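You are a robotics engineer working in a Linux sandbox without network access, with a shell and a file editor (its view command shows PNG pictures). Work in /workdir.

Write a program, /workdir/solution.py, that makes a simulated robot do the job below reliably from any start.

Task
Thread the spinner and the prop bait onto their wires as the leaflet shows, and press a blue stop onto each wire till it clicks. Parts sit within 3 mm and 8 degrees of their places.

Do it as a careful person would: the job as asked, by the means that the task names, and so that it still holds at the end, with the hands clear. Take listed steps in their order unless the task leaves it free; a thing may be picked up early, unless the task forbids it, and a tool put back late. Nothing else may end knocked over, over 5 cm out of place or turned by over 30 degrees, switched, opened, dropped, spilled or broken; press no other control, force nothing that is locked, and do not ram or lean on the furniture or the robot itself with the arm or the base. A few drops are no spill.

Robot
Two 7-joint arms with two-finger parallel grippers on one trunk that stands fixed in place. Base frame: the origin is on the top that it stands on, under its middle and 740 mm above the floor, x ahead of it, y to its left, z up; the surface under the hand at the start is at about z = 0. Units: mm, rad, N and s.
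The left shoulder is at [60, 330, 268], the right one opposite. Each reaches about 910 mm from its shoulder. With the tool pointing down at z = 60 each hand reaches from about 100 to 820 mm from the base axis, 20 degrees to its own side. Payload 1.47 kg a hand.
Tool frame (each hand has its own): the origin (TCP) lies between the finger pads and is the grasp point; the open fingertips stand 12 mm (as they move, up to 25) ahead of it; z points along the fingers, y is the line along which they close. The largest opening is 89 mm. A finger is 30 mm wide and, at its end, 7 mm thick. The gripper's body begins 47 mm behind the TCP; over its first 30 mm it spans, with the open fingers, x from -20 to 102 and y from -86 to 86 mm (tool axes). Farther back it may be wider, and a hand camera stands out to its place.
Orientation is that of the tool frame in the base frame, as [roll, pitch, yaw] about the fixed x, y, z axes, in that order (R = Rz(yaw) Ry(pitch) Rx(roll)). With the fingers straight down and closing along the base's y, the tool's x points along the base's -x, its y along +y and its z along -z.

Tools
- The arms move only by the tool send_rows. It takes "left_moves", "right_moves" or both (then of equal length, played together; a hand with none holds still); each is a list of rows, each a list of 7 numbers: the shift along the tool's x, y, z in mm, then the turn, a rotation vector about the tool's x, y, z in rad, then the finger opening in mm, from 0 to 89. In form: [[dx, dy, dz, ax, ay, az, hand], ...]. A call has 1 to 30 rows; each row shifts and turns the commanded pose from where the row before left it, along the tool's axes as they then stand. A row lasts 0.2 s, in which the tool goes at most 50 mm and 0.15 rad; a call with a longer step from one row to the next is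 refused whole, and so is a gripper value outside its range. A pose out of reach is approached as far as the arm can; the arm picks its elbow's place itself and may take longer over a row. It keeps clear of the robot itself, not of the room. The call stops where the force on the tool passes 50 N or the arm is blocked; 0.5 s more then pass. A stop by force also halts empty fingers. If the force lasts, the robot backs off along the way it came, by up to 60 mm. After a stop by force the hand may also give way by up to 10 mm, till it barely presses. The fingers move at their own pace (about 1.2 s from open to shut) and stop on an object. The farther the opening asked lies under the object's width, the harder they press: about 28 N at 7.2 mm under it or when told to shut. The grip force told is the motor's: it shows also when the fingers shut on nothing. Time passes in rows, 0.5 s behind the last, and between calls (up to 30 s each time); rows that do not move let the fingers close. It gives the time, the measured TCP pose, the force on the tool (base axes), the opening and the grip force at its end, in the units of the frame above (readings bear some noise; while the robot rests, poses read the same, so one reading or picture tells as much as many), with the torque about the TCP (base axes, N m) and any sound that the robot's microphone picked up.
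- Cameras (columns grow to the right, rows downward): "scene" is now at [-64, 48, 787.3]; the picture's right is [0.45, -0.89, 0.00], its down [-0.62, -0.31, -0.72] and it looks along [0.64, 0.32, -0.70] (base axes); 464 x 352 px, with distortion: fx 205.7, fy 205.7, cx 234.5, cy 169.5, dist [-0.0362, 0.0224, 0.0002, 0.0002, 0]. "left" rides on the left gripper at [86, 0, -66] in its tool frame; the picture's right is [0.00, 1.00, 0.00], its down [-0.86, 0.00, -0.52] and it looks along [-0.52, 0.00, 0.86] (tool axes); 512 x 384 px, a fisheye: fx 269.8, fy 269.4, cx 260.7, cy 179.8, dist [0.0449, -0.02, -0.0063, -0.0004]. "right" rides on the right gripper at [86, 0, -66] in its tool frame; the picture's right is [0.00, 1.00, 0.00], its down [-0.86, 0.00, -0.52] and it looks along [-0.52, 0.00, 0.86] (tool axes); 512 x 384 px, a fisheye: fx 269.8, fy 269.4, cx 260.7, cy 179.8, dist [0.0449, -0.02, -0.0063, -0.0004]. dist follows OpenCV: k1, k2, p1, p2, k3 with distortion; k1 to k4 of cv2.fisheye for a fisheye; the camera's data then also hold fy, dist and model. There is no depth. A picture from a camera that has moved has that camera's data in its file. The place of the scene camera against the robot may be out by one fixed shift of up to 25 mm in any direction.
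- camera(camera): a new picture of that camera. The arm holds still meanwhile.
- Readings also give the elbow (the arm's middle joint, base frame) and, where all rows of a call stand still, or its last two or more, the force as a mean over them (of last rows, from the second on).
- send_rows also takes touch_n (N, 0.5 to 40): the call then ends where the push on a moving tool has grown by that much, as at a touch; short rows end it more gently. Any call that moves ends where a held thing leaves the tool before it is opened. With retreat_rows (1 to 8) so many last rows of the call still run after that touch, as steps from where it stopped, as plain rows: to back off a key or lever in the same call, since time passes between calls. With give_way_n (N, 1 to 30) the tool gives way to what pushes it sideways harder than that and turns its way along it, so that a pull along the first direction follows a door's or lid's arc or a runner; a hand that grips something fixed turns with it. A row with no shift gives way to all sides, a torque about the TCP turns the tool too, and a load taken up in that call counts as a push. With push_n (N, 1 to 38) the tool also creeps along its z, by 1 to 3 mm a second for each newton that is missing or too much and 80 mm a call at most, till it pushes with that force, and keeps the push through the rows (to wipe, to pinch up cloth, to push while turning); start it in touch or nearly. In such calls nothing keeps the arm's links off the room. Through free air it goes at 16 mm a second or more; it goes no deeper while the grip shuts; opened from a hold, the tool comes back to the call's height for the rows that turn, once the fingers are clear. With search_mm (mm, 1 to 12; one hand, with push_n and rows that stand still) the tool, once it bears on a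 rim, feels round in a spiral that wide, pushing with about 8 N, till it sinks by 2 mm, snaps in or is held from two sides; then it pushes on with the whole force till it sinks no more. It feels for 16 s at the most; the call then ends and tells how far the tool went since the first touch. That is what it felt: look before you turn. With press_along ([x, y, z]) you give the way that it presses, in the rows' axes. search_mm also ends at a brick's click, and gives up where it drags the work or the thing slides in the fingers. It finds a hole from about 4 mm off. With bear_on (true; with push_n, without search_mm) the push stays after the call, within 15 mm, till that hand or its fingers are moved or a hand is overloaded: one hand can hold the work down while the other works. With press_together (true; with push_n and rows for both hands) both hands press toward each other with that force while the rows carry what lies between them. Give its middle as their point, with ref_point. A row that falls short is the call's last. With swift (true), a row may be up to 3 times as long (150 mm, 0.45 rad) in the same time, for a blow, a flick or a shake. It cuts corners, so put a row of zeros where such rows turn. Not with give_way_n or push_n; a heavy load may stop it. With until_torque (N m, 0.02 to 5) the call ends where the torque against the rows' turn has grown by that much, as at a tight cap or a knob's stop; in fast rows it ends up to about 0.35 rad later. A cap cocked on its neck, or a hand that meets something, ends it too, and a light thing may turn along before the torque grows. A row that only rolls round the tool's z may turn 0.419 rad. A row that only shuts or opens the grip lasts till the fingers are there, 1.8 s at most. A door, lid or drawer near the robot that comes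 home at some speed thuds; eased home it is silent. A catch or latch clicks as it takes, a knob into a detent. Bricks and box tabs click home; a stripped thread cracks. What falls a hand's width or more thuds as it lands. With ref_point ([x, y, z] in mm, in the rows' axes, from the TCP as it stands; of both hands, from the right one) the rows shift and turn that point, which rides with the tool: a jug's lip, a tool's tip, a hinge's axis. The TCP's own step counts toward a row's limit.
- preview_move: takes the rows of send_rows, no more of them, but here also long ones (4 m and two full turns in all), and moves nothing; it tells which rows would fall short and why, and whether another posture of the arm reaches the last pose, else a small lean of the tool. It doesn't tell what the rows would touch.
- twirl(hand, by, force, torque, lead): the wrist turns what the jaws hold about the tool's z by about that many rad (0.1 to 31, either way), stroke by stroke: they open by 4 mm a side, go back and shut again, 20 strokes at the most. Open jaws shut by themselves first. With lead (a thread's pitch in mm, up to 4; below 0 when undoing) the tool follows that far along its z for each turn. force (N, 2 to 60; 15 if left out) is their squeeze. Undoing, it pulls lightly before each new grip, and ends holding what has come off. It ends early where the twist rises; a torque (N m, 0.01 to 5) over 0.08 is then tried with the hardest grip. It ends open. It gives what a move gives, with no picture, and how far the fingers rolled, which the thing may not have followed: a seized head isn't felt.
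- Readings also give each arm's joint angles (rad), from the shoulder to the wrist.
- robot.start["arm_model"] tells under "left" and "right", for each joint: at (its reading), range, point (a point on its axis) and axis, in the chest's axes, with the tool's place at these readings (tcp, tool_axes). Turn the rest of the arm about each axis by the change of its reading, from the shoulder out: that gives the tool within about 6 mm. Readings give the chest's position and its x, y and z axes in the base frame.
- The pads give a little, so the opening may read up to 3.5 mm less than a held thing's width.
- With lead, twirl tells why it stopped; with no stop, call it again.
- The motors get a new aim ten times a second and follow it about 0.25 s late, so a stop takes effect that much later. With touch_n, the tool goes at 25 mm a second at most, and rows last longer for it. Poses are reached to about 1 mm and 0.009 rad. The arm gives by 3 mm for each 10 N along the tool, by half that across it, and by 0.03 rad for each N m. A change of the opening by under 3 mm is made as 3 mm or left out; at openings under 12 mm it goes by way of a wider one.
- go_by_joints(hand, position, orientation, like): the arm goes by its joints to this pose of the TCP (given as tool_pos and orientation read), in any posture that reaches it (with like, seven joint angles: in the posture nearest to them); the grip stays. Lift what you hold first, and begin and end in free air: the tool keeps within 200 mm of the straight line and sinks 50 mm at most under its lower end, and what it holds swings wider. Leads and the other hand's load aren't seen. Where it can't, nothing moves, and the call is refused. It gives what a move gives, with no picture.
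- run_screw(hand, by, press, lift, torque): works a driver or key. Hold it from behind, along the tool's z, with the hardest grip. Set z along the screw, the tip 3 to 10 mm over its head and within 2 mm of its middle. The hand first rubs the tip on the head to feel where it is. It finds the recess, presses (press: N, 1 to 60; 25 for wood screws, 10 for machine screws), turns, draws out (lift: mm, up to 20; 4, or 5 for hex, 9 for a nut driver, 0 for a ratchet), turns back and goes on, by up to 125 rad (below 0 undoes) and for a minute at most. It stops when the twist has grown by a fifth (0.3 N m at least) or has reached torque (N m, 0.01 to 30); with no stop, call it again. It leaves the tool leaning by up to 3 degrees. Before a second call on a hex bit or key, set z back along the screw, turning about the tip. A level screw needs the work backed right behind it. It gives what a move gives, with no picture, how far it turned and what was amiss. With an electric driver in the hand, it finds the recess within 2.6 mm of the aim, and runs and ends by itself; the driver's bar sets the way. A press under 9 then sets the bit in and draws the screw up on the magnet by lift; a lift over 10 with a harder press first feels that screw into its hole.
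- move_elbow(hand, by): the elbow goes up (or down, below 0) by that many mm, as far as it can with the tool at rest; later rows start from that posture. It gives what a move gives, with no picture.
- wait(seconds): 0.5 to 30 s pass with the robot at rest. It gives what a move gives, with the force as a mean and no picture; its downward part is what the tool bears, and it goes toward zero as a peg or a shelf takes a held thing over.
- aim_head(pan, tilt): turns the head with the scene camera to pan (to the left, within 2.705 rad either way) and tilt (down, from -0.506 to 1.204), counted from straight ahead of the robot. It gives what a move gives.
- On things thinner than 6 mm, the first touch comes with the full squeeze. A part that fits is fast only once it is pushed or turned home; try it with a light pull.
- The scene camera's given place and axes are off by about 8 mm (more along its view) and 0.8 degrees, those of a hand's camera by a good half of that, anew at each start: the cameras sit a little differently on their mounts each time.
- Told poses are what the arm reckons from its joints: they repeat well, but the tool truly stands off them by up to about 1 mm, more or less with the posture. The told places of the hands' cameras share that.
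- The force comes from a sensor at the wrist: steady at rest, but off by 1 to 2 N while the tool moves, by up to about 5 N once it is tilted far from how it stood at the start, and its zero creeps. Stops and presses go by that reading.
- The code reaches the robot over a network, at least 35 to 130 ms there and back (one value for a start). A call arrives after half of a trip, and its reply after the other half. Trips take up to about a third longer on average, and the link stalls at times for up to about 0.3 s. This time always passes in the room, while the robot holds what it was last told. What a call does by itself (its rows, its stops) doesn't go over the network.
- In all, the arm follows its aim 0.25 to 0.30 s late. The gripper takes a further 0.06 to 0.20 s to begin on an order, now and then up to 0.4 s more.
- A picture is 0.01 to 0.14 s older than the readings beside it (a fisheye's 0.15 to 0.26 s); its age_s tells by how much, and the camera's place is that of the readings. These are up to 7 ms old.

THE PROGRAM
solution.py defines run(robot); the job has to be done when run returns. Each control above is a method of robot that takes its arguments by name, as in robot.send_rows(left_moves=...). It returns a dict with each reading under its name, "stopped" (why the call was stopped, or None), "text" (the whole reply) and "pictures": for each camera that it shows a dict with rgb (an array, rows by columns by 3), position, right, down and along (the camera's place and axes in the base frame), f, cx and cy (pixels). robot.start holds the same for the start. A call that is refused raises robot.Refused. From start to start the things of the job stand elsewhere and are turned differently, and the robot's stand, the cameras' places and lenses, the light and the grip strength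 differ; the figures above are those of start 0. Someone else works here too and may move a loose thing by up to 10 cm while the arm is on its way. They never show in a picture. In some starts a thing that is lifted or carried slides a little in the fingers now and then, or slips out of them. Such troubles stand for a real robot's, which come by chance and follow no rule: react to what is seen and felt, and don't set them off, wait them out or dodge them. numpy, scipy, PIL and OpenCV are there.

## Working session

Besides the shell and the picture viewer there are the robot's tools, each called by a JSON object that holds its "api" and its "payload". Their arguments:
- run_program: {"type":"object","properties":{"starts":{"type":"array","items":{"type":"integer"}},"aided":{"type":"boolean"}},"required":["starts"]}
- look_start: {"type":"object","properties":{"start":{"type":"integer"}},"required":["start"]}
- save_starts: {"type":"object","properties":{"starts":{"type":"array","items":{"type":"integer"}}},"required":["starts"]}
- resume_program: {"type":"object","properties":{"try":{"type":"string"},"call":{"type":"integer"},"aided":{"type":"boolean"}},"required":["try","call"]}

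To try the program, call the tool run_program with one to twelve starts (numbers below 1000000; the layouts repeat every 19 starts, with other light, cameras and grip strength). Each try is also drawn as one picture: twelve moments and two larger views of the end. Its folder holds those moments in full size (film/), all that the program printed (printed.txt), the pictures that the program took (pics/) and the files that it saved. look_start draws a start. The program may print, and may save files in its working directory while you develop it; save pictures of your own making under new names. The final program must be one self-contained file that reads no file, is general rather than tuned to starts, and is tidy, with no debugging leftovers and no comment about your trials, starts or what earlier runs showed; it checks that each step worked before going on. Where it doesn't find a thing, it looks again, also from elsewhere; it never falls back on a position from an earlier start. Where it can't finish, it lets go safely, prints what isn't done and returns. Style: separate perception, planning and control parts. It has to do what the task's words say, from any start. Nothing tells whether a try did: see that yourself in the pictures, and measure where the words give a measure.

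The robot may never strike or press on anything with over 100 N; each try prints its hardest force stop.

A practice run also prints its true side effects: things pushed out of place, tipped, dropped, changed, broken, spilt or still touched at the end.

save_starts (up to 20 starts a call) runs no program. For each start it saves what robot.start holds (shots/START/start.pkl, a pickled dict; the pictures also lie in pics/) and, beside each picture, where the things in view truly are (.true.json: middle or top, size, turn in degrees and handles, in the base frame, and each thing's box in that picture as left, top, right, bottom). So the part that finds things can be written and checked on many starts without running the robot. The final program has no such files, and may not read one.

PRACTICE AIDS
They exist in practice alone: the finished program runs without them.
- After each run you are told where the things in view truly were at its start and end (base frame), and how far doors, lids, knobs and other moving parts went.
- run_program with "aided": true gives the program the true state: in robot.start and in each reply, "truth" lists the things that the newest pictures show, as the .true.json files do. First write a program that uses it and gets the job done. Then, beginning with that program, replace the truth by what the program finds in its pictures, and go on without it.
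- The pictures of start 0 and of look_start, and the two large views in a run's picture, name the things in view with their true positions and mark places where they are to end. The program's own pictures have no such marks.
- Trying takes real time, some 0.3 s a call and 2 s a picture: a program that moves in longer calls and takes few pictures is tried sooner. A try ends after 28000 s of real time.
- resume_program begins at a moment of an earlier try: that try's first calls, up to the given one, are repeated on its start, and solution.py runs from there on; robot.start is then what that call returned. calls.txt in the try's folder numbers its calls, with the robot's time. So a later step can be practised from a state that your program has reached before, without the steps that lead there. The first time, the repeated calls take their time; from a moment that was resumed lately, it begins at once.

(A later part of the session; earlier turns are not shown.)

```bash
cd /workdir; cat src/a_geometry.py src/b_camera.py src/c_hand.py src/d_zfixtures.py src/e_view.py
```

```text
"""Threads a spinner and a prop bait onto the two wires of their holder and caps both wires.

The file has five parts: geometry, the models of the parts, perception, planning and control.
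Lengths are in mm, angles in rad, forces in N; places are in the robot's base frame.
"""
import copy
import itertools
import math
from dataclasses import dataclass, field, replace
from functools import cached_property

import cv2
import numpy as np
from scipy import ndimage
from scipy.optimize import least_squares
from scipy.spatial import ConvexHull, Delaunay, cKDTree
from scipy.spatial.transform import Rotation

# ======================================================================================
# Geometry
# ======================================================================================

UP = np.array([0.0, 0.0, 1.0])


def unit(v):
    v = np.asarray(v, float)
    return v / np.maximum(np.linalg.norm(v, axis=-1, keepdims=True), 1e-12)


def norm(v):
    return float(np.linalg.norm(v))


def wrap(angle, period=2 * math.pi):
    return (angle + period / 2) % period - period / 2


def heading(azimuth):
    return np.array([math.cos(azimuth), math.sin(azimuth), 0.0])


def azimuth_of(v):
    return math.atan2(v[1], v[0])


def angle_between(a, b):
    return math.acos(float(np.clip(unit(a) @ unit(b), -1, 1)))


def turn(rotvec):
    return cv2.Rodrigues(np.asarray(rotvec, float))[0]


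def rotvec_of(matrix):
    return Rotation.from_matrix(matrix).as_rotvec()


def roll_pitch_yaw(R):
    yaw = math.atan2(R[1, 0], R[0, 0])
    rest = turn(-yaw * UP) @ R
    return [math.atan2(-rest[1, 2], rest[1, 1]), math.atan2(-rest[2, 0], rest[0, 0]), yaw]


def turn_onto(a, b):
    """The least turn that takes direction a to direction b."""
    axis = np.cross(a, b)
    if norm(axis) < 1e-9:
        return np.eye(3) if np.dot(a, b) > 0 else turn(frame_along(a)[:, 0] * math.pi)
    return turn(unit(axis) * angle_between(a, b))


def frame_along(z, hint=(1.0, 0.0, 0.0)):
    """Axes whose third is z and whose first lies as near to the hint as it can."""
    z = unit(z)
    x = np.asarray(hint, float) - z * (z @ hint)
    if norm(x) < 1e-3:
        x = np.cross(z, [0.0, 1.0, 0.0]) if abs(z[1]) < 0.9 else np.cross(z, UP)
    x = unit(x)
    return np.column_stack([x, np.cross(z, x), z])


def tool_axes(azimuth, lean):
    """Tool axes with level jaws, the fingers leaning toward the azimuth and the camera on that side."""
    h = heading(azimuth)
    z = h * math.sin(lean) - UP * math.cos(lean)
    x = h * math.cos(lean) + UP * math.sin(lean)
    return np.column_stack([x, np.cross(z, x), z])


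@dataclass(frozen=True)
class Pose:
    p: np.ndarray
    R: np.ndarray

    def __matmul__(self, other):
        return Pose(self.p + self.R @ other.p, self.R @ other.R)

    def inverse(self):
        return Pose(-self.R.T @ self.p, self.R.T)

    def apply(self, points):
        return np.asarray(points) @ self.R.T + self.p

    def local(self, points):
        return (np.asarray(points) - self.p) @ self.R

    def shifted(self, by):
        return Pose(self.p + by, self.R)

    def toward(self, other, share):
        return Pose(self.p + (other.p - self.p) * share,
                    self.R @ turn(rotvec_of(self.R.T @ other.R) * share))

    def gap(self, other):
        """Distance and angle to another pose."""
        return norm(other.p - self.p), norm(rotvec_of(self.R.T @ other.R))


@dataclass(frozen=True)
class Lens:
    """OpenCV's fisheye model."""
    focal: np.ndarray
    centre: np.ndarray
    dist: np.ndarray

    def _radius(self, theta):
        t2 = theta * theta
        k = self.dist
        return theta * (1 + t2 * (k[0] + t2 * (k[1] + t2 * (k[2] + t2 * k[3]))))

    def project(self, points):
        off_axis = np.maximum(np.hypot(points[..., 0], points[..., 1]), 1e-9)
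        theta = np.arctan2(off_axis, points[..., 2])
        radius = self._radius(np.minimum(theta, 1.25)) + 3 * np.maximum(theta - 1.25, 0)
        return points[..., :2] * (radius / off_axis)[..., None] * self.focal + self.centre

    def rays(self, pixels):
        xy = (np.asarray(pixels, float) - self.centre) / self.focal
        radius = np.maximum(np.linalg.norm(xy, axis=-1), 1e-9)
        theta = np.linspace(0, 1.25, 800)
        theta = np.interp(radius, self._radius(theta), theta)
        return np.concatenate([xy * (np.sin(theta) / radius)[..., None], np.cos(theta)[..., None]], -1)

# ======================================================================================
# Models of the hand and of the things
# ======================================================================================

CAMERA_PITCH = 0.544
CAMERA_MOUNT = Pose(np.array([86.7, 0.0, -66.65]),
                    turn([0.0, -CAMERA_PITCH, 0.0]) @ turn([0.0, 0.0, math.pi / 2]))
PAD_HALF_WIDTH = 15.0


def tip_reach(opening):
    """How far the fingertips stand ahead of the TCP: they ride on 55 mm links."""
    return math.sqrt(55.0 ** 2 - (opening / 2 - 9.6) ** 2) - 30.0


def finger_boxes(opening):
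    """Both fingers with their links, as (low corner, high corner) in the tool frame."""
    y, tip = opening / 2, tip_reach(opening)
    side = [((-15, y, tip - 40), (15, y + 7, tip - 0.7)),
            ((-9, y, tip - 40), (9, y + 14, tip - 11)),
            ((-13, y, tip - 58), (13, y + 30, tip - 38)),
            ((-13, 0, -75), (13, min(y + 53, 86), tip - 56))]
    mirrored = [((lo[0], -hi[1], lo[2]), (hi[0], -lo[1], hi[2])) for lo, hi in side]
    return np.array(side + mirrored, float)


def finger_outline(opening):
    """Points on the fingers' outline as the hand's camera sees it, and the outline's directions there."""
    y, tip = opening / 2, tip_reach(opening)
    lines = [((10, y, tip - 1.7), (-11, y, tip - 1.7), 8), ((-15, y, tip - 4), (-15, y, tip - 30), 8),
             ((15, y + 6, tip - 2.3), (15, y + 3, tip - 2.3), 3), ((15, y + 7, tip - 9), (15, y + 7, tip - 2), 4)]
    if opening < 60:
        lines.append(((7, y + 14, tip - 27), (7, y + 14, tip - 20), 4))
    points, directions = [], []
    for side, (a, b, count) in itertools.product((1, -1), lines):
        a, b = np.multiply(a, [1, side, 1]), np.multiply(b, [1, side, 1])
        points.append(np.linspace(a, b, count))
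        directions.append(np.tile(unit(b - a) * side, (count, 1)))
    return np.vstack(points), np.vstack(directions)


PALM_BOXES = np.array([((-22, -56, -77), (22, 56, -47)),
                       ((-38, -56, -185), (40, 56, -77)),
                       ((-58, -24, -119), (-30, 24, -78)),
                       ((40, -8, -125), (80, 8, -85)),
                       ((70, -18, -102), (112, 18, -62))], float)


def box_corners(boxes):
    pick = np.array(list(itertools.product((0, 1), repeat=3)))
    return boxes[:, pick, np.arange(3)]


def box_distance(points, boxes):
    """Each point's signed distance from the nearest box."""
    out = np.abs(points[..., None, :] - boxes.mean(1)) - (boxes[:, 1] - boxes[:, 0]) / 2
    return (np.linalg.norm(np.maximum(out, 0), axis=-1) + np.minimum(out.max(-1), 0)).min(-1)


def grid_points(xs, ys, zs):
    return np.stack(np.meshgrid(xs, ys, zs), -1).reshape(-1, 3).astype(float)


def slab_points(half_length, half_width, top, cell=2.5):
    return grid_points(np.linspace(-half_length, half_length, int(2 * half_length / cell) + 1),
                       np.linspace(-half_width, half_width, int(2 * half_width / cell) + 1), [top])


@dataclass(frozen=True)
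class Wire:
    name: str
    offset: float       # along the holder
    tip: float


SPINNER, PROP_BAIT = WIRES = Wire("spinner", -50, 162), Wire("prop bait", 50, 176)
STEPS = ((PROPELLER, PROP_BAIT), (SKIRT, SPINNER), (WHITE_BEAD, PROP_BAIT), (BULLET, SPINNER), (BODY, PROP_BAIT),
         (RED_BEAD, SPINNER), (RED_BEAD, PROP_BAIT), (BLADE, SPINNER), (HEAD, PROP_BAIT), (WHITE_BEAD, SPINNER),
         (PROPELLER, PROP_BAIT), (STOP, SPINNER), (STOP, PROP_BAIT))
STOP_DEPTH = 7.0        # how far a stop reaches down over its wire's tip


@dataclass(frozen=True)
class Holder:
    """The wires' plate. Its x runs from the spinner's wire to the prop bait's; the labels lie toward -y."""
    pose: Pose
    HALF = (90.0, 40.0)
    TOP = 14.0
    SEAT = 40.0

    @property
    def yaw(self):
        return azimuth_of(self.pose.R[:, 0])

    def on_wire(self, wire, z):
        return self.pose.apply([wire.offset, 0.0, 0.0]) + np.multiply.outer(z, UP)

    def covers(self, places, margin=0.0):
        return (np.abs(self.pose.local(places)[..., :2]) < np.add(self.HALF, margin)).all(-1)

    def plate(self, margin, z=TOP):
        """The corners of the plate's outline at this height."""
        corners = np.array([(1, 1), (-1, 1), (-1, -1), (1, -1)]) * np.add(self.HALF, margin)
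        return self.pose.apply(np.column_stack([corners, np.full(4, z)]))

    @property
    def fittings(self):
        """Convex shapes round the clamps, the wires and the labels."""
        shapes = (grid_points((-13, 13), (-11, 11), (self.TOP, 31)), lathe((30, 6.5), (self.SEAT + 1, 6.5)),
                  grid_points((-22, 22), (-33, -24), [self.TOP]))
        return [self.pose.apply(shape + [wire.offset, 0, 0]) for wire in WIRES for shape in shapes]

    def wire_points(self, wire):
        return self.on_wire(wire, np.arange(self.SEAT - 10, wire.tip + 1, 2.0))

    @property
    def points(self):
        clamps = [slab_points(13, 10, z) + [wire.offset, 0, 0] for wire in WIRES for z in (22, 30)]
        return self.pose.apply(np.vstack([slab_points(*self.HALF, self.TOP)] + clamps))


@dataclass(frozen=True)
class Board:
    """A parts board, x along its length. Each pin is listed as x, y and the greatest height of its boss."""
    pose: Pose
    pins: tuple
    HALF = (125.0, 62.5)
    TOP = 12.0
    PIN_LENGTH = 8.0
    PATTERNS = (((-95, 30, 5), (-95, -30, 5), (-33, 12, 22), (30.5, 30, 5), (30.5, -30, 5), (94, 30, 5), (94, -30, 5)),
                ((-95, 30, 5), (-95, -30, 5), (93, 30, 5), (93, -30, 5), (-29, 0, 8), (32, 0, 8)))

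    def covers(self, places, margin=0.0):
        return (np.abs(self.pose.local(places)[..., :2]) < np.add(self.HALF, margin)).all(-1)

    def pin_places(self, z):
        return self.pose.apply(np.array([(x, y, z) for x, y, _ in self.pins], float))

    def bosses_under(self, place):
        """The heights of the bosses within a part's reach of this place."""
        near = np.linalg.norm(self.pin_places(0)[:, :2] - place[:2], axis=1) < 6
        return [boss for (_, _, boss), is_near in zip(self.pins, near) if is_near]

    @property
    def points(self):
        pins = [lathe(*[(self.TOP + z, 4.0 if z <= boss else 0.8) for z in np.arange(1, boss + self.PIN_LENGTH + 1, 2)],
                      around=8) + [x, y, 0] for x, y, boss in self.pins]
        return self.pose.apply(np.vstack([slab_points(*self.HALF, self.TOP)] + pins))


@dataclass(frozen=True)
class OtherBoard:
    """A board of another job, full of brass spacers that could pass for parts of this one."""
    pose: Pose
    HALF = (114.0, 51.0)

    def covers(self, places):
        return (np.abs(self.pose.local(places)[..., :2]) < self.HALF).all(-1)

    @property
    def points(self):
        x, y = self.HALF
        return self.pose.apply(np.vstack([slab_points(x, y, Board.TOP)] + [
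            slab_points(x - 12, y - 14, z, 5.0) for z in (28, 45, 62)]))


@dataclass(frozen=True)
class Leaflet:
    """The standing leaflet. The origin is the middle of its front edge, and y leads in under it."""
    pose: Pose
    HALF_WIDTH = 210.0
    RIDGE = (141.0, 265.0)

    @property
    def faces(self):
        w, (depth, height) = self.HALF_WIDTH + 4, self.RIDGE
        slopes = [[(-w, y, 0), (w, y, 0), (w, depth, height), (-w, depth, height)] for y in (-3, 195)]
        return [self.pose.apply(np.array(corners, float)) for corners in slopes + [
            [(-w, -3, 0), (w, -3, 0), (w, 195, 0), (-w, 195, 0)]]]

    @property
    def points(self):
        x, share, _ = grid_points(np.arange(-self.HALF_WIDTH, self.HALF_WIDTH + 1, 4), np.linspace(0, 1, 76), [0]).T
        return self.pose.apply(np.column_stack([x, share * self.RIDGE[0], share * self.RIDGE[1]]))


@dataclass
class Scene:
    """All that is known to be on the bench."""
    holder: Holder
    boards: list
    other_board: OtherBoard
    leaflet: Leaflet
    clutter: np.ndarray                             # points on things that have no part in the job
    footprints: np.ndarray = None
    loose: list = field(default_factory=list)       # parts that wait to be threaded
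    decoys: list = field(default_factory=list)      # what passed for parts from afar, but not from close by
    stacks: dict = field(default_factory=lambda: {wire: [] for wire in WIRES})      # parts in the holder's frame

    def ground(self, places):
        return np.max([top.TOP * top.covers(places) for top in self.boards + [self.holder]], 0)

    def may_hold_parts(self, place):
        """Not so on the other job's board or beyond it."""
        if self.other_board is None:
            return True
        other = self.other_board.pose.p
        return not self.other_board.covers(place) and (place - other) @ unit(other - self.holder.pose.p) < 60

    def stack_top(self, wire):
        return Holder.SEAT + sum(part.kind.height for part in self.stacks[wire])

    def seat(self, kind, wire):
        """The height at which the foot of the wire's next part comes to rest."""
        return wire.tip - STOP_DEPTH if kind is STOP else self.stack_top(wire)

    def caught_on(self, part):
        """The wire on which a part hangs, short of its seat; or None."""
        return next((wire for wire in WIRES if part.pose.p[2] > self.stack_top(wire) + 5
                     and cKDTree(part.skin).query(self.holder.wire_points(wire))[0].min() < 3), None)

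    def seated(self, kind, wire, yaw):
        return Part(kind, Pose(self.holder.on_wire(wire, self.seat(kind, wire)), turn(UP * yaw)))

    def stack(self, wire, part):
        self.stacks[wire].append(replace(part, pose=self.holder.pose.inverse() @ part.pose))

    def mark_out(self):
        """Notes where the job's things stand, for there the bench is sure to be."""
        self.footprints = np.vstack([thing.points for thing in self.boards + [self.holder]]
                                    + [part.skin for part in self.loose])

    def well_on_bench(self, places):
        middle = (self.footprints.min(0) + self.footprints.max(0)) / 2
        return Delaunay((middle + 0.85 * (self.footprints - middle))[:, :2]).find_simplex(places[:, :2]) >= 0

    def threaded(self, wires=WIRES):
        return [replace(part, pose=self.holder.pose @ part.pose) for wire in wires for part in self.stacks[wire]]

    def obstacles(self, but=None):
        """Points on everything but one part."""
        things = [self.holder, self.leaflet, self.other_board] + self.boards
        points = [thing.points for thing in things if thing] + [self.clutter]
        points += [self.holder.wire_points(wire) for wire in WIRES]
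        points += [part.skin for part in self.loose if part is not but]
        points += [self.holder.pose.apply(part.skin) for wire in WIRES for part in self.stacks[wire] if part is not but]
        return np.vstack(points)


# ======================================================================================
# Perception
# ======================================================================================

WOOD = np.array([1.24, 1.0, 0.73])
WOOD_CHROMA = np.array([0.075, 0.082])
# For each colour: its hue about the wood's chroma, the hue's tolerance, and how far from the wood it lies.
COLOURS = {"red": (-0.27, 0.28, 0.24), "orange": (0.27, 0.28, 0.17), "brass": (1.40, 0.95, 0.085),
           "yellow": (1.62, 0.40, 0.14), "green": (2.50, 0.45, 0.16), "blue": (-2.05, 0.45, 0.26),
           "plain": (-2.32, 0.60, 0.075)}


def ramp(x, zero, one):
    return np.clip((x - zero) / (one - zero), 0, 1)


def sample(image, pixels):
    """Bilinear samples at (..., 2) pixels; zero outside the picture."""
    flat = np.asarray(pixels, np.float32).reshape(-1, 2)
    grid = np.resize(flat, (len(flat) // 512 + 1, 512, 2))
    values = cv2.remap(image, grid, None, cv2.INTER_LINEAR)
    return values.reshape((-1,) + image.shape[2:])[:len(flat)].reshape(np.shape(pixels)[:-1] + image.shape[2:])


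def disc(diameter):
    size = int(diameter) // 2 * 2 + 1
    return cv2.getStructuringElement(cv2.MORPH_ELLIPSE, (size, size))


@dataclass
class Eye:
    """The hand's camera: its seat in the tool frame, and the gains that undo its colour cast."""
    mount: Pose = CAMERA_MOUNT
    gains: np.ndarray = field(default_factory=lambda: np.ones(3))

    def balance(self, views):
        """Sets the gains so that the bench, which fills the warmer half of the pictures, takes the colour WOOD."""
        pixels = np.vstack([view.raw[20:200:4, 60:-60:4].reshape(-1, 3) for view in views]).astype(float)
        pixels = pixels[pixels[:, 1] > 30]
        cast = np.log(pixels[:, [0, 2]].clip(1) / pixels[:, 1:2])
        warmth = cast[:, 0] - cast[:, 1]
        mode = np.median(cast[warmth > np.median(warmth)], 0)
        for _ in range(4):
            mode = np.median(cast[np.linalg.norm(cast - mode, axis=1) < 0.12], 0)
        self.gains = WOOD / np.exp([mode[0], 0, mode[1]])


class View:
    """One picture of the hand's camera, with the maps that are worked out from it."""

    def __init__(self, picture, tool, opening, eye):
        self.picture = picture
        self.raw = np.asarray(picture["rgb"])
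        self.lens = Lens(np.array([picture["f"], picture["fy"]]), np.array([picture["cx"], picture["cy"]]),
                         np.array(picture["dist"]))
        self.tool = tool
        self.opening = opening
        self.eye = eye
        self._members = {}

    def afresh(self):
        """The same view without the maps that were worked out before the camera was known."""
        return View(self.picture, self.tool, self.opening, self.eye)

    @property
    def camera(self):
        return self.tool @ self.eye.mount

    def project(self, points):
        return self.lens.project(self.camera.local(points))

    def rays(self, pixels):
        return self.lens.rays(pixels) @ self.camera.R.T

    def on_level(self, pixels, z):
        """Where the rays of these pixels meet the level z."""
        rays, origin = self.rays(pixels), self.camera.p
        return origin + rays * ((z - origin[2]) / np.minimum(rays[..., 2], -0.05))[..., None]

    def scale(self, point):
        """Pixels to a mm at this point."""
        return float(self.lens.focal[0] / norm(point - self.camera.p))

    def sees(self, points):
        return sample(self.clear, self.project(points)) > 0.9

    def shadow(self, faces):
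        """1 on the pixels that show any of these flat faces, each given by its corners."""
        mask = np.zeros(self.raw.shape[:2], np.float32)
        for corners in faces:
            rim = np.vstack([np.linspace(a, b, 24) for a, b in zip(corners, np.roll(corners, -1, 0))])
            cv2.fillPoly(mask, [np.round(self.project(rim) * 8).astype(np.int32)], 1, shift=3)
        return mask

    def outline_mask(self, shapes):
        """1 on the pixels within the convex outline of any of these sets of points."""
        mask = np.zeros(self.raw.shape[:2], np.float32)
        for points in shapes:
            cv2.fillConvexPoly(mask, cv2.convexHull(np.round(self.project(points) * 8).astype(np.int32)), 1, shift=3)
        return mask

    @cached_property
    def clear(self):
        """1 where the picture shows the room, 0 on the hand and in the lens's dark corners."""
        boxes = np.concatenate([finger_boxes(self.opening), PALM_BOXES[:1]])
        mask = 1 - self.outline_mask(self.tool.apply(box_corners(boxes)))
        rows, columns = np.indices(mask.shape)
        mask[np.hypot(columns - self.lens.centre[0], rows - self.lens.centre[1]) > 1.04 * self.lens.focal[0]] = 0
        return cv2.erode(mask, disc(3), borderValue=0)

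    @cached_property
    def rgb(self):
        return cv2.GaussianBlur(self.raw.astype(np.float32), (0, 0), 0.6) * self.eye.gains.astype(np.float32)

    @cached_property
    def root_rgb(self):
        """In this, an edge in the shade counts about as much as one in the light."""
        return np.sqrt(self.rgb)

    @cached_property
    def grey(self):
        return self.rgb.mean(2)

    @cached_property
    def light(self):
        return np.log(self.grey + 8)

    @cached_property
    def ink(self):
        """Thin dark marks."""
        return ramp(cv2.morphologyEx(self.light, cv2.MORPH_BLACKHAT, disc(7)), 0.08, 0.4)

    @cached_property
    def warmth(self):
        """Red less blue: high on wood, nil on grey things however bright."""
        return self.rgb[..., 0] - self.rgb[..., 2]

    @cached_property
    def chroma(self):
        return -np.diff(self.rgb, axis=2) / (self.rgb.sum(2, keepdims=True) + 12)

    @cached_property
    def glints(self):
        """The patches that outshine their surroundings, numbered."""
        around = cv2.medianBlur(self.grey.clip(0, 255).astype(np.uint8), 61) + 8.0
        bright = (self.grey > 1.35 * around) | (self.raw[..., 1] > 225)
        return cv2.connectedComponents(bright.astype(np.uint8))[1].astype(np.float32)

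    def _with_glints(self, share):
        """Adds the glints that the colour runs round."""
        rims = cv2.dilate(self.glints, disc(7)).astype(int) * (self.glints == 0)
        ringed = np.bincount(rims.ravel(), share.ravel(), int(self.glints.max()) + 1) > 0.3 * np.bincount(
            rims.ravel(), None, int(self.glints.max()) + 1)
        ringed[0] = False
        return cv2.morphologyEx(np.maximum(share, ringed[self.glints.astype(int)]), cv2.MORPH_CLOSE, disc(5))

    def against(self, ground):
        """This view with, where the mask marks a grey ground, only that counted as plain which stands out from it."""
        blur, weights = 9 * self.lens.focal[0] / self.camera.p[2], ground * self.clear
        for _ in range(4):
            sheen = cv2.GaussianBlur(weights * self.light, (0, 0), blur) / (cv2.GaussianBlur(weights, (0, 0), blur) + 1e-6)
            odd = ramp(np.abs(self.light - sheen), 0.06, 0.16)
            weights = ground * self.clear * (1.01 - odd)
        other = copy.copy(self)
        other._members = {"plain": np.where(ground > 0, odd, self.member("plain")).astype(np.float32)}
        return other

    def member(self, colour):
        """For each pixel, the share that has this colour."""
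        if colour not in self._members:
            hue, tolerance, full = COLOURS[colour]
            offset = self.chroma - WOOD_CHROMA
            size = np.linalg.norm(offset, axis=2)
            off_hue = np.abs(wrap(np.arctan2(offset[..., 1], offset[..., 0]) - hue))
            share = ramp(size, 0.25 * full, full) * ramp(off_hue, 1.25 * tolerance, 0.75 * tolerance)
            if colour == "plain":
                share *= ramp(size, 0.2, 0.15)
            if colour == "blue":
                share *= ramp(size, 0.12, 0.16)
            share = share.astype(np.float32)
            if colour in ("brass", "yellow", "green"):
                share = cv2.morphologyEx(self._with_glints(share), cv2.MORPH_OPEN, disc(5))
            self._members[colour] = share.astype(np.float32)
        return self._members[colour]
```

```bash
cd /workdir; cat src/f_fit.py src/g_plan.py
```

```text
SWELL_DOUBT = 0.8      # pixels by which blur and light may swell or shrink an outline


def coverage(outline, pixels, blur, swell=0.0):
    """For each pixel, the share that the convex hull of the outline's points covers, swollen by so many pixels."""
    hull = cv2.convexHull(outline.astype(np.float32))[:, 0]
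    if len(hull) < 3:
        return np.zeros(len(pixels), np.float32)
    sides = np.roll(hull, -1, 0) - hull
    normals = (sides[:, ::-1] * [1, -1] / np.maximum(np.hypot(*sides.T), 1e-6)[:, None]).astype(np.float32)
    outside = (normals @ pixels.T - (normals * hull).sum(1)[:, None]).max(0)
    return 0.5 - 0.5 * np.tanh((outside - float(swell)) / blur)


class Patch:
    """The piece of a view round one part, to be compared with the part's outline in some pose."""

    MOUTH = lathe((0, 2.1), around=8)

    def __init__(self, view, kind, middle, hidden=None, margin=4.0):
        self.view, self.kind, self.camera = view, kind, view.camera
        self.scale = view.scale(middle)
        radius = (kind.radius + margin) * self.scale + 3
        step = 1 if radius < 36 else 2
        offsets = np.arange(-int(radius), int(radius) + 1, step)
        grid = np.stack(np.meshgrid(offsets, offsets), -1).reshape(-1, 2)
        grid = (grid[np.hypot(*grid.T) < radius] + np.round(view.project(middle))).astype(np.float32)
        shown = sample(view.clear if hidden is None else view.clear * (1 - hidden), grid) > 0.9
        self.pixels = grid[shown]
        self.colour = sample(view.member(kind.colour), self.pixels)
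        self.plain = sample(view.member("plain"), self.pixels)
        self.weight = step / math.sqrt(0.09 * kind.radius * self.scale)
        self.blur = 0.6 + 0.3 * step

    @cached_property
    def spots(self):
        """Dark spots of a bore's size well inside the part's colour."""
        light = np.log(self.view.rgb.max(2) + 8)
        darkness = cv2.morphologyEx(light, cv2.MORPH_BLACKHAT, disc(max(5, 6 * self.scale)))
        solid = cv2.morphologyEx(self.view.member(self.kind.colour), cv2.MORPH_CLOSE, disc(5 * self.scale))
        inner = cv2.erode(solid, disc(max(3, 3.5 * self.scale)))
        return sample(ramp(darkness, 0.06, 0.25) * inner, self.pixels)

    def _cover(self, seat, points, blur, swell=0.0):
        return coverage(self.view.lens.project(seat.apply(points)), self.pixels, blur, swell)

    def render(self, pose, blur, swell=0.0):
        """What the part covers in its own colour, and what its marks cover."""
        seat = self.camera.inverse() @ pose
        body = np.max([self._cover(seat, piece, blur, swell) for piece in self.kind.pieces], 0)
        marks = np.zeros_like(body)
        for mark in self.kind.marks:
            cover = self._cover(seat, mark, blur)
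            facing = unit(seat.R @ (mark.mean(0) - self.kind.colour_centre)) @ -unit(seat.apply(mark.mean(0)))
            marks = np.maximum(marks, cover * (1 - body * ramp(facing, 0.1, -0.3)))
        return body * (1 - marks), marks

    def mouths(self, pose):
        seat = self.camera.inverse() @ pose
        shown = np.zeros(len(self.pixels), np.float32)
        for end in self.kind.mouths:
            facing = ramp(-end * seat.R[:, 2] @ unit(seat.p), 0.3, 0.6)
            if facing > 0:
                shown += facing * self._cover(seat, self.MOUTH + UP * (self.kind.height / 2 + end * (
                    self.kind.height / 2 - 0.5)), 1.0)
        return shown

    def misfit(self, pose, blur=1.0, swell=0.0):
        body, marks = self.render(pose, self.blur * blur, swell)
        rows = [body - self.colour]
        if self.kind.marks:
            rows.append(0.7 * (marks - self.plain))
        if self.kind.mouths and self.scale > 0.95:
            rows.append(1.5 * (self.mouths(pose) - self.spots))
        return np.concatenate(rows) * self.weight

    def agreement(self, pose):
        """Pixels that both outline and picture give to the part, and pixels that either does."""
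        body, marks = self.render(pose, self.blur)
        near = self.render(pose, 4.0)[0] > 0.12
        seen = np.minimum(self.colour * near, 1 - marks)
        return np.array([np.minimum(body, seen).sum(), np.maximum(body, seen).sum()]) * self.weight ** 2


def descend(residuals, size, steps, rounds):
    """Damped Gauss-Newton from zero; gives the parameters and the sum of squares."""
    x = np.zeros(size)
    r = residuals(x)
    for _ in range(rounds):
        J = np.column_stack([(residuals(x + d) - r) / h for d, h in zip(np.diag(steps), steps)])
        step = -np.linalg.solve(J.T @ J + np.diag(1e-3 / steps ** 2), J.T @ r)
        for share in (1.6, 0.8, 0.25):
            trial = residuals(x + share * step)
            if trial @ trial < r @ r:
                break
        else:
            break
        x, r = x + share * step, trial
        if (np.abs(share * step) < 0.3 * steps).all():
            break
    return x, float(r @ r)


def refine(kind, patches, guess, shift_doubt, turn_doubt, axes=np.eye(3), rounds=6):
    """Fits a part's pose to the patches. The doubts say how far it may leave the guess along and about the axes."""
    middle = guess.apply(kind.middle)
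    doubt = np.concatenate([shift_doubt, turn_doubt, [SWELL_DOUBT]])
    free = np.flatnonzero(doubt > 0)
    steps = np.repeat([0.15, 0.015, 0.15], [3, 3, 1])[free]

    def pose_of(x):
        change = np.zeros(7)
        change[free] = x
        R = turn(axes @ change[3:6]) @ guess.R
        return Pose(middle + axes @ change[:3] - R @ kind.middle, R)

    x = np.zeros(len(free))
    for blur, count in ((2.0, 2), (1.0, rounds)):
        def residuals(dx):
            pose = pose_of(x + dx)
            misfits = [patch.misfit(pose, blur, (x + dx)[-1]) for patch in patches]
            return np.concatenate(misfits + [(x + dx) / doubt[free]])
        dx, cost = descend(residuals, len(free), steps, count)
        x = x + dx
    pose = pose_of(x)
    both, either = np.sum([patch.agreement(pose) for patch in patches], 0)
    return Part(kind, pose, float(both / max(either, 1e-6)), cost)


def resting_axes(kind):
    """The ways in which a part may rest on a level top, each as a list of axes at different turns."""
    def turns(R, period):
        yaws = np.arange(0, period - 0.01, math.pi / 8) if period else [0.0]
        return [turn(UP * yaw) @ R for yaw in yaws]

    ways = {"standing": turns(turn([0, kind.rest_tilts[0], 0]), kind.yaw_period),
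            "lying": turns(turn([math.pi / 2, 0, 0]), math.pi if kind.either_way_up else 2 * math.pi)}
    if not kind.either_way_up:
        ways["inverted"] = turns(turn([math.pi, 0, 0]) @ turn([0, kind.rest_tilts[1], 0]), kind.yaw_period)
    return ways


def rough_misfit(patches, pose):
    return sum(np.square(patch.misfit(pose, 1.5)).sum() for patch in patches)


def less_likely(fit):
    return replace(fit, cost=1.15 * fit.cost + 3)


def fit_resting(kind, patches, centre, rounds=6):
    """The best resting pose with the middle of the part's colour near the centre; many views also show if it leans."""
    fits = []
    for way, choices in resting_axes(kind).items():
        guesses = [Pose(centre - R @ kind.colour_centre, R) for R in choices]
        guesses.sort(key=lambda pose: rough_misfit(patches, pose))
        lying = way == "lying"
        lean = 0.2 if kind.winged else 0.03
        for guess in guesses[:2 if lying or kind.winged else 1]:
            doubt = (0.06, 0, 1.0) if lying and not kind.winged else (lean, lean, 1.0 if kind.yaw_period else 0)
            fit = refine(kind, patches, guess, (20, 20, 8), doubt, frame_along(UP, guess.R[:, 0]), rounds)
            fits.append(fit if way == "standing" else less_likely(fit))
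    best = min(fits, key=lambda fit: fit.cost)
    if len(patches) > 4 and not kind.winged:
        return min(best, less_likely(fit_leaning(kind, patches, best.pose)), key=lambda fit: fit.cost)
    return best


def fit_leaning(kind, patches, guess):
    """The pose near the guess, at whatever tilt."""
    return refine(kind, patches, guess, (20, 20, 20), (0.5, 0.5, 1.0 if kind.yaw_period else 0), guess.R, 10)


def fit_hanging(kind, patches, centre):
    """The pose of a part that hangs more or less upright round this point of a wire."""
    guesses = [Pose(centre - R @ kind.pieces[0].mean(0), R) for R in resting_axes(kind)["standing"]]
    return fit_leaning(kind, patches, min(guesses, key=lambda pose: rough_misfit(patches, pose)))


def edge_strength(view, pixels, normals, reach=1.2):
    """How sharply the picture changes across these pixels; zero where the hand hides them."""
    inner, outer = pixels - reach * normals, pixels + reach * normals
    step = np.linalg.norm(sample(view.root_rgb, outer) - sample(view.root_rgb, inner), axis=-1)
    return (np.sqrt(np.minimum(step, 5.0)) - 0.55) * (sample(view.clear, inner) * sample(view.clear, outer) > 0.8)


def rim_strength(kind, places, axes, views, reach=1.2, aside=0.0):
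    """For many poses of a winged part, how much of an edge the views show at points of its rims and its hub's sides."""
    rims, along_rims = (lines @ axes.transpose(0, 2, 1) for lines in kind.rims)
    bores, total, count = axes[:, None, :, 2], 0.0, 0.1
    spine = bores * np.linspace(1.5, kind.height - 1.5, 5)[:, None]
    directions = np.hstack([along_rims, np.repeat(bores, 2 * spine.shape[1], 1)])
    for view in views:
        across = HUB_RADIUS * unit(np.cross(bores, places[:, None] - view.camera.p))
        points = places[:, None] + np.hstack([rims, spine + across, spine - across])
        pixels = view.project(points)
        normals = unit(view.project(points + 0.2 * directions) - pixels)[..., ::-1] * [1, -1]
        strength = edge_strength(view, pixels + aside * normals, normals, reach)
        total, count = total + np.minimum(strength, 1.0), count + (strength != 0)
    return total / count


def fit_rims(kind, views, spot, ground):
    """The resting pose of a winged part that the edges round a spot bear out best, whatever its faces mirror."""
    chance = np.random.default_rng(0)

    def merit(places, axes, reach):
        above = places[:, 2] + (axes[:, 2] @ kind.outline.T).min(1) - ground
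        return rim_strength(kind, places, axes, views, reach).mean(1) - 0.02 * np.maximum(0, -above - 1)

    axes = Rotation.from_quat(chance.normal(size=(6000, 4))).as_matrix()
    axes = axes[np.argsort(np.ptp(axes[:, 2] @ kind.outline.T, axis=1))[:1800]]
    anchors = np.array([piece.mean(0) for piece in kind.pieces] + [kind.colour_centre])
    places = spot - (axes @ anchors[chance.integers(len(anchors), size=len(axes)), :, None])[..., 0]
    for keep, brood, spread, reach in ((60, 14, 2.5, 3.0), (30, 20, 1.8, 2.2), (14, 30, 1.2, 1.6), (8, 40, 0.8, 1.2),
                                       (4, 60, 0.5, 1.2), (2, 80, 0.3, 1.2), (1, 120, 0.2, 1.2)):
        best = np.argsort(-merit(places, axes, reach))[:keep]
        change = spread * chance.normal(size=(keep, brood, 6)) * [0.7, 0.7, 0.7, 0.08, 0.04, 0.04] * (np.arange(brood) > 0)[:, None]
        turned = axes[best, None] @ Rotation.from_rotvec(change[..., 3:].reshape(-1, 3)).as_matrix().reshape(keep, brood, 3, 3)
        places = (places[best, None] + change[..., :3] + (axes[best, None] - turned) @ kind.colour_centre).reshape(-1, 3)
        axes = turned.reshape(-1, 3, 3)
    best = merit(places, axes, 1.2).argmax()
    pose = Pose(places[best], axes[best])
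    return Part(kind, pose, rim_match(kind, pose, views))


def rim_match(kind, pose, views):
    """High where edges run all along the rims, but not beside them, and the hub has the part's colour."""
    on, inside, outside = (rim_strength(kind, pose.p[None], pose.R[None], views, aside=aside)[0] for aside in (0, -4, 4))
    hub = pose.apply(lathe((4, 2), (8, 2), around=4))
    colour = np.mean([sample(view.member(kind.colour), view.project(hub)) for view in views])
    weakest = np.percentile(np.convolve(on, np.ones(5) / 5, "valid"), 15)
    return kind.usual_match * float(np.mean(on - (inside + outside) / 2) + 0.5 * weakest + 0.45 * min(colour, 0.7) - 0.2)


def flat_pose(place, yaw):
    return Pose(np.array([place[0], place[1], 0.0]), turn(UP * yaw))


def rim_boxes(half_length, half_width, inner, outer):
    """Four boxes that frame a rectangle, from so far outside its edge to so far."""
    a, b = half_length, half_width
    return [(-a, a, b + inner, b + outer), (-a, a, -b - outer, -b - inner),
            (a + inner, a + outer, -b, b), (-a - outer, -a - inner, -b, b)]


class Plan:
    """The bench seen from straight above, put together from views, on a square grid."""

    def __init__(self, views, centre, half_size, cell):
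        self.views, self.cell = views, cell
        ticks = np.arange(-half_size, half_size + cell / 2, cell)
        self.places = np.stack(np.meshgrid(ticks + centre[0], ticks + centre[1]), -1)

    def layer(self, image_of, z):
        """The mean, over the views that show it, of some map of theirs at the level z."""
        points = np.dstack([self.places, np.full(self.places.shape[:2], z)])
        total, weight = 0.0, 1e-3
        for view in self.views:
            pixels = view.project(points)
            steepness = unit(view.camera.p - points)[..., 2]
            share = (sample(view.clear, pixels) > 0.9) * ramp(steepness, 0.45, 0.9)
            total, weight = total + share * sample(image_of(view).astype(np.float32), pixels), weight + share
        return (total / weight).astype(np.float32)

    def _stencil(self, terms, yaw):
        reach = max(math.hypot(max(abs(box[0]), abs(box[1])), max(abs(box[2]), abs(box[3])))
                    for _, boxes in terms for box in boxes)
        ticks = np.arange(-math.ceil(reach / self.cell), math.ceil(reach / self.cell) + 1) * self.cell
        x, y = np.moveaxis(np.stack(np.meshgrid(ticks, ticks), -1) @ turn(UP * yaw)[:2, :2], -1, 0)
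        stencil = np.zeros(x.shape, np.float32)
        for weight, boxes in terms:
            inside = np.any([(x >= a) & (x < b) & (y >= c) & (y < d) for a, b, c, d in boxes], 0)
            stencil += weight * inside / inside.sum()
        return stencil

    def placements(self, pattern, yaws, count=1, apart=0.0):
        """The best places of a pattern as (score, pose). It lists layers, each with weighted sets of boxes."""
        best, best_yaw = np.full(self.places.shape[:2], -np.inf), np.zeros(self.places.shape[:2])
        for yaw in yaws:
            score = sum(cv2.filter2D(layer, -1, self._stencil(terms, yaw), borderType=cv2.BORDER_CONSTANT)
                        for layer, terms in pattern)
            best_yaw[score > best] = yaw
            best = np.maximum(best, score)
        found = []
        for _ in range(count):
            cell = np.unravel_index(np.argmax(best), best.shape)
            pose = flat_pose(self.places[cell], best_yaw[cell])
            found.append((float(best[cell]), pose))
            local = np.abs((self.places - pose.p[:2]) @ pose.R[:2, :2])
            best[(local < apart).all(-1)] = -np.inf
        return found
```

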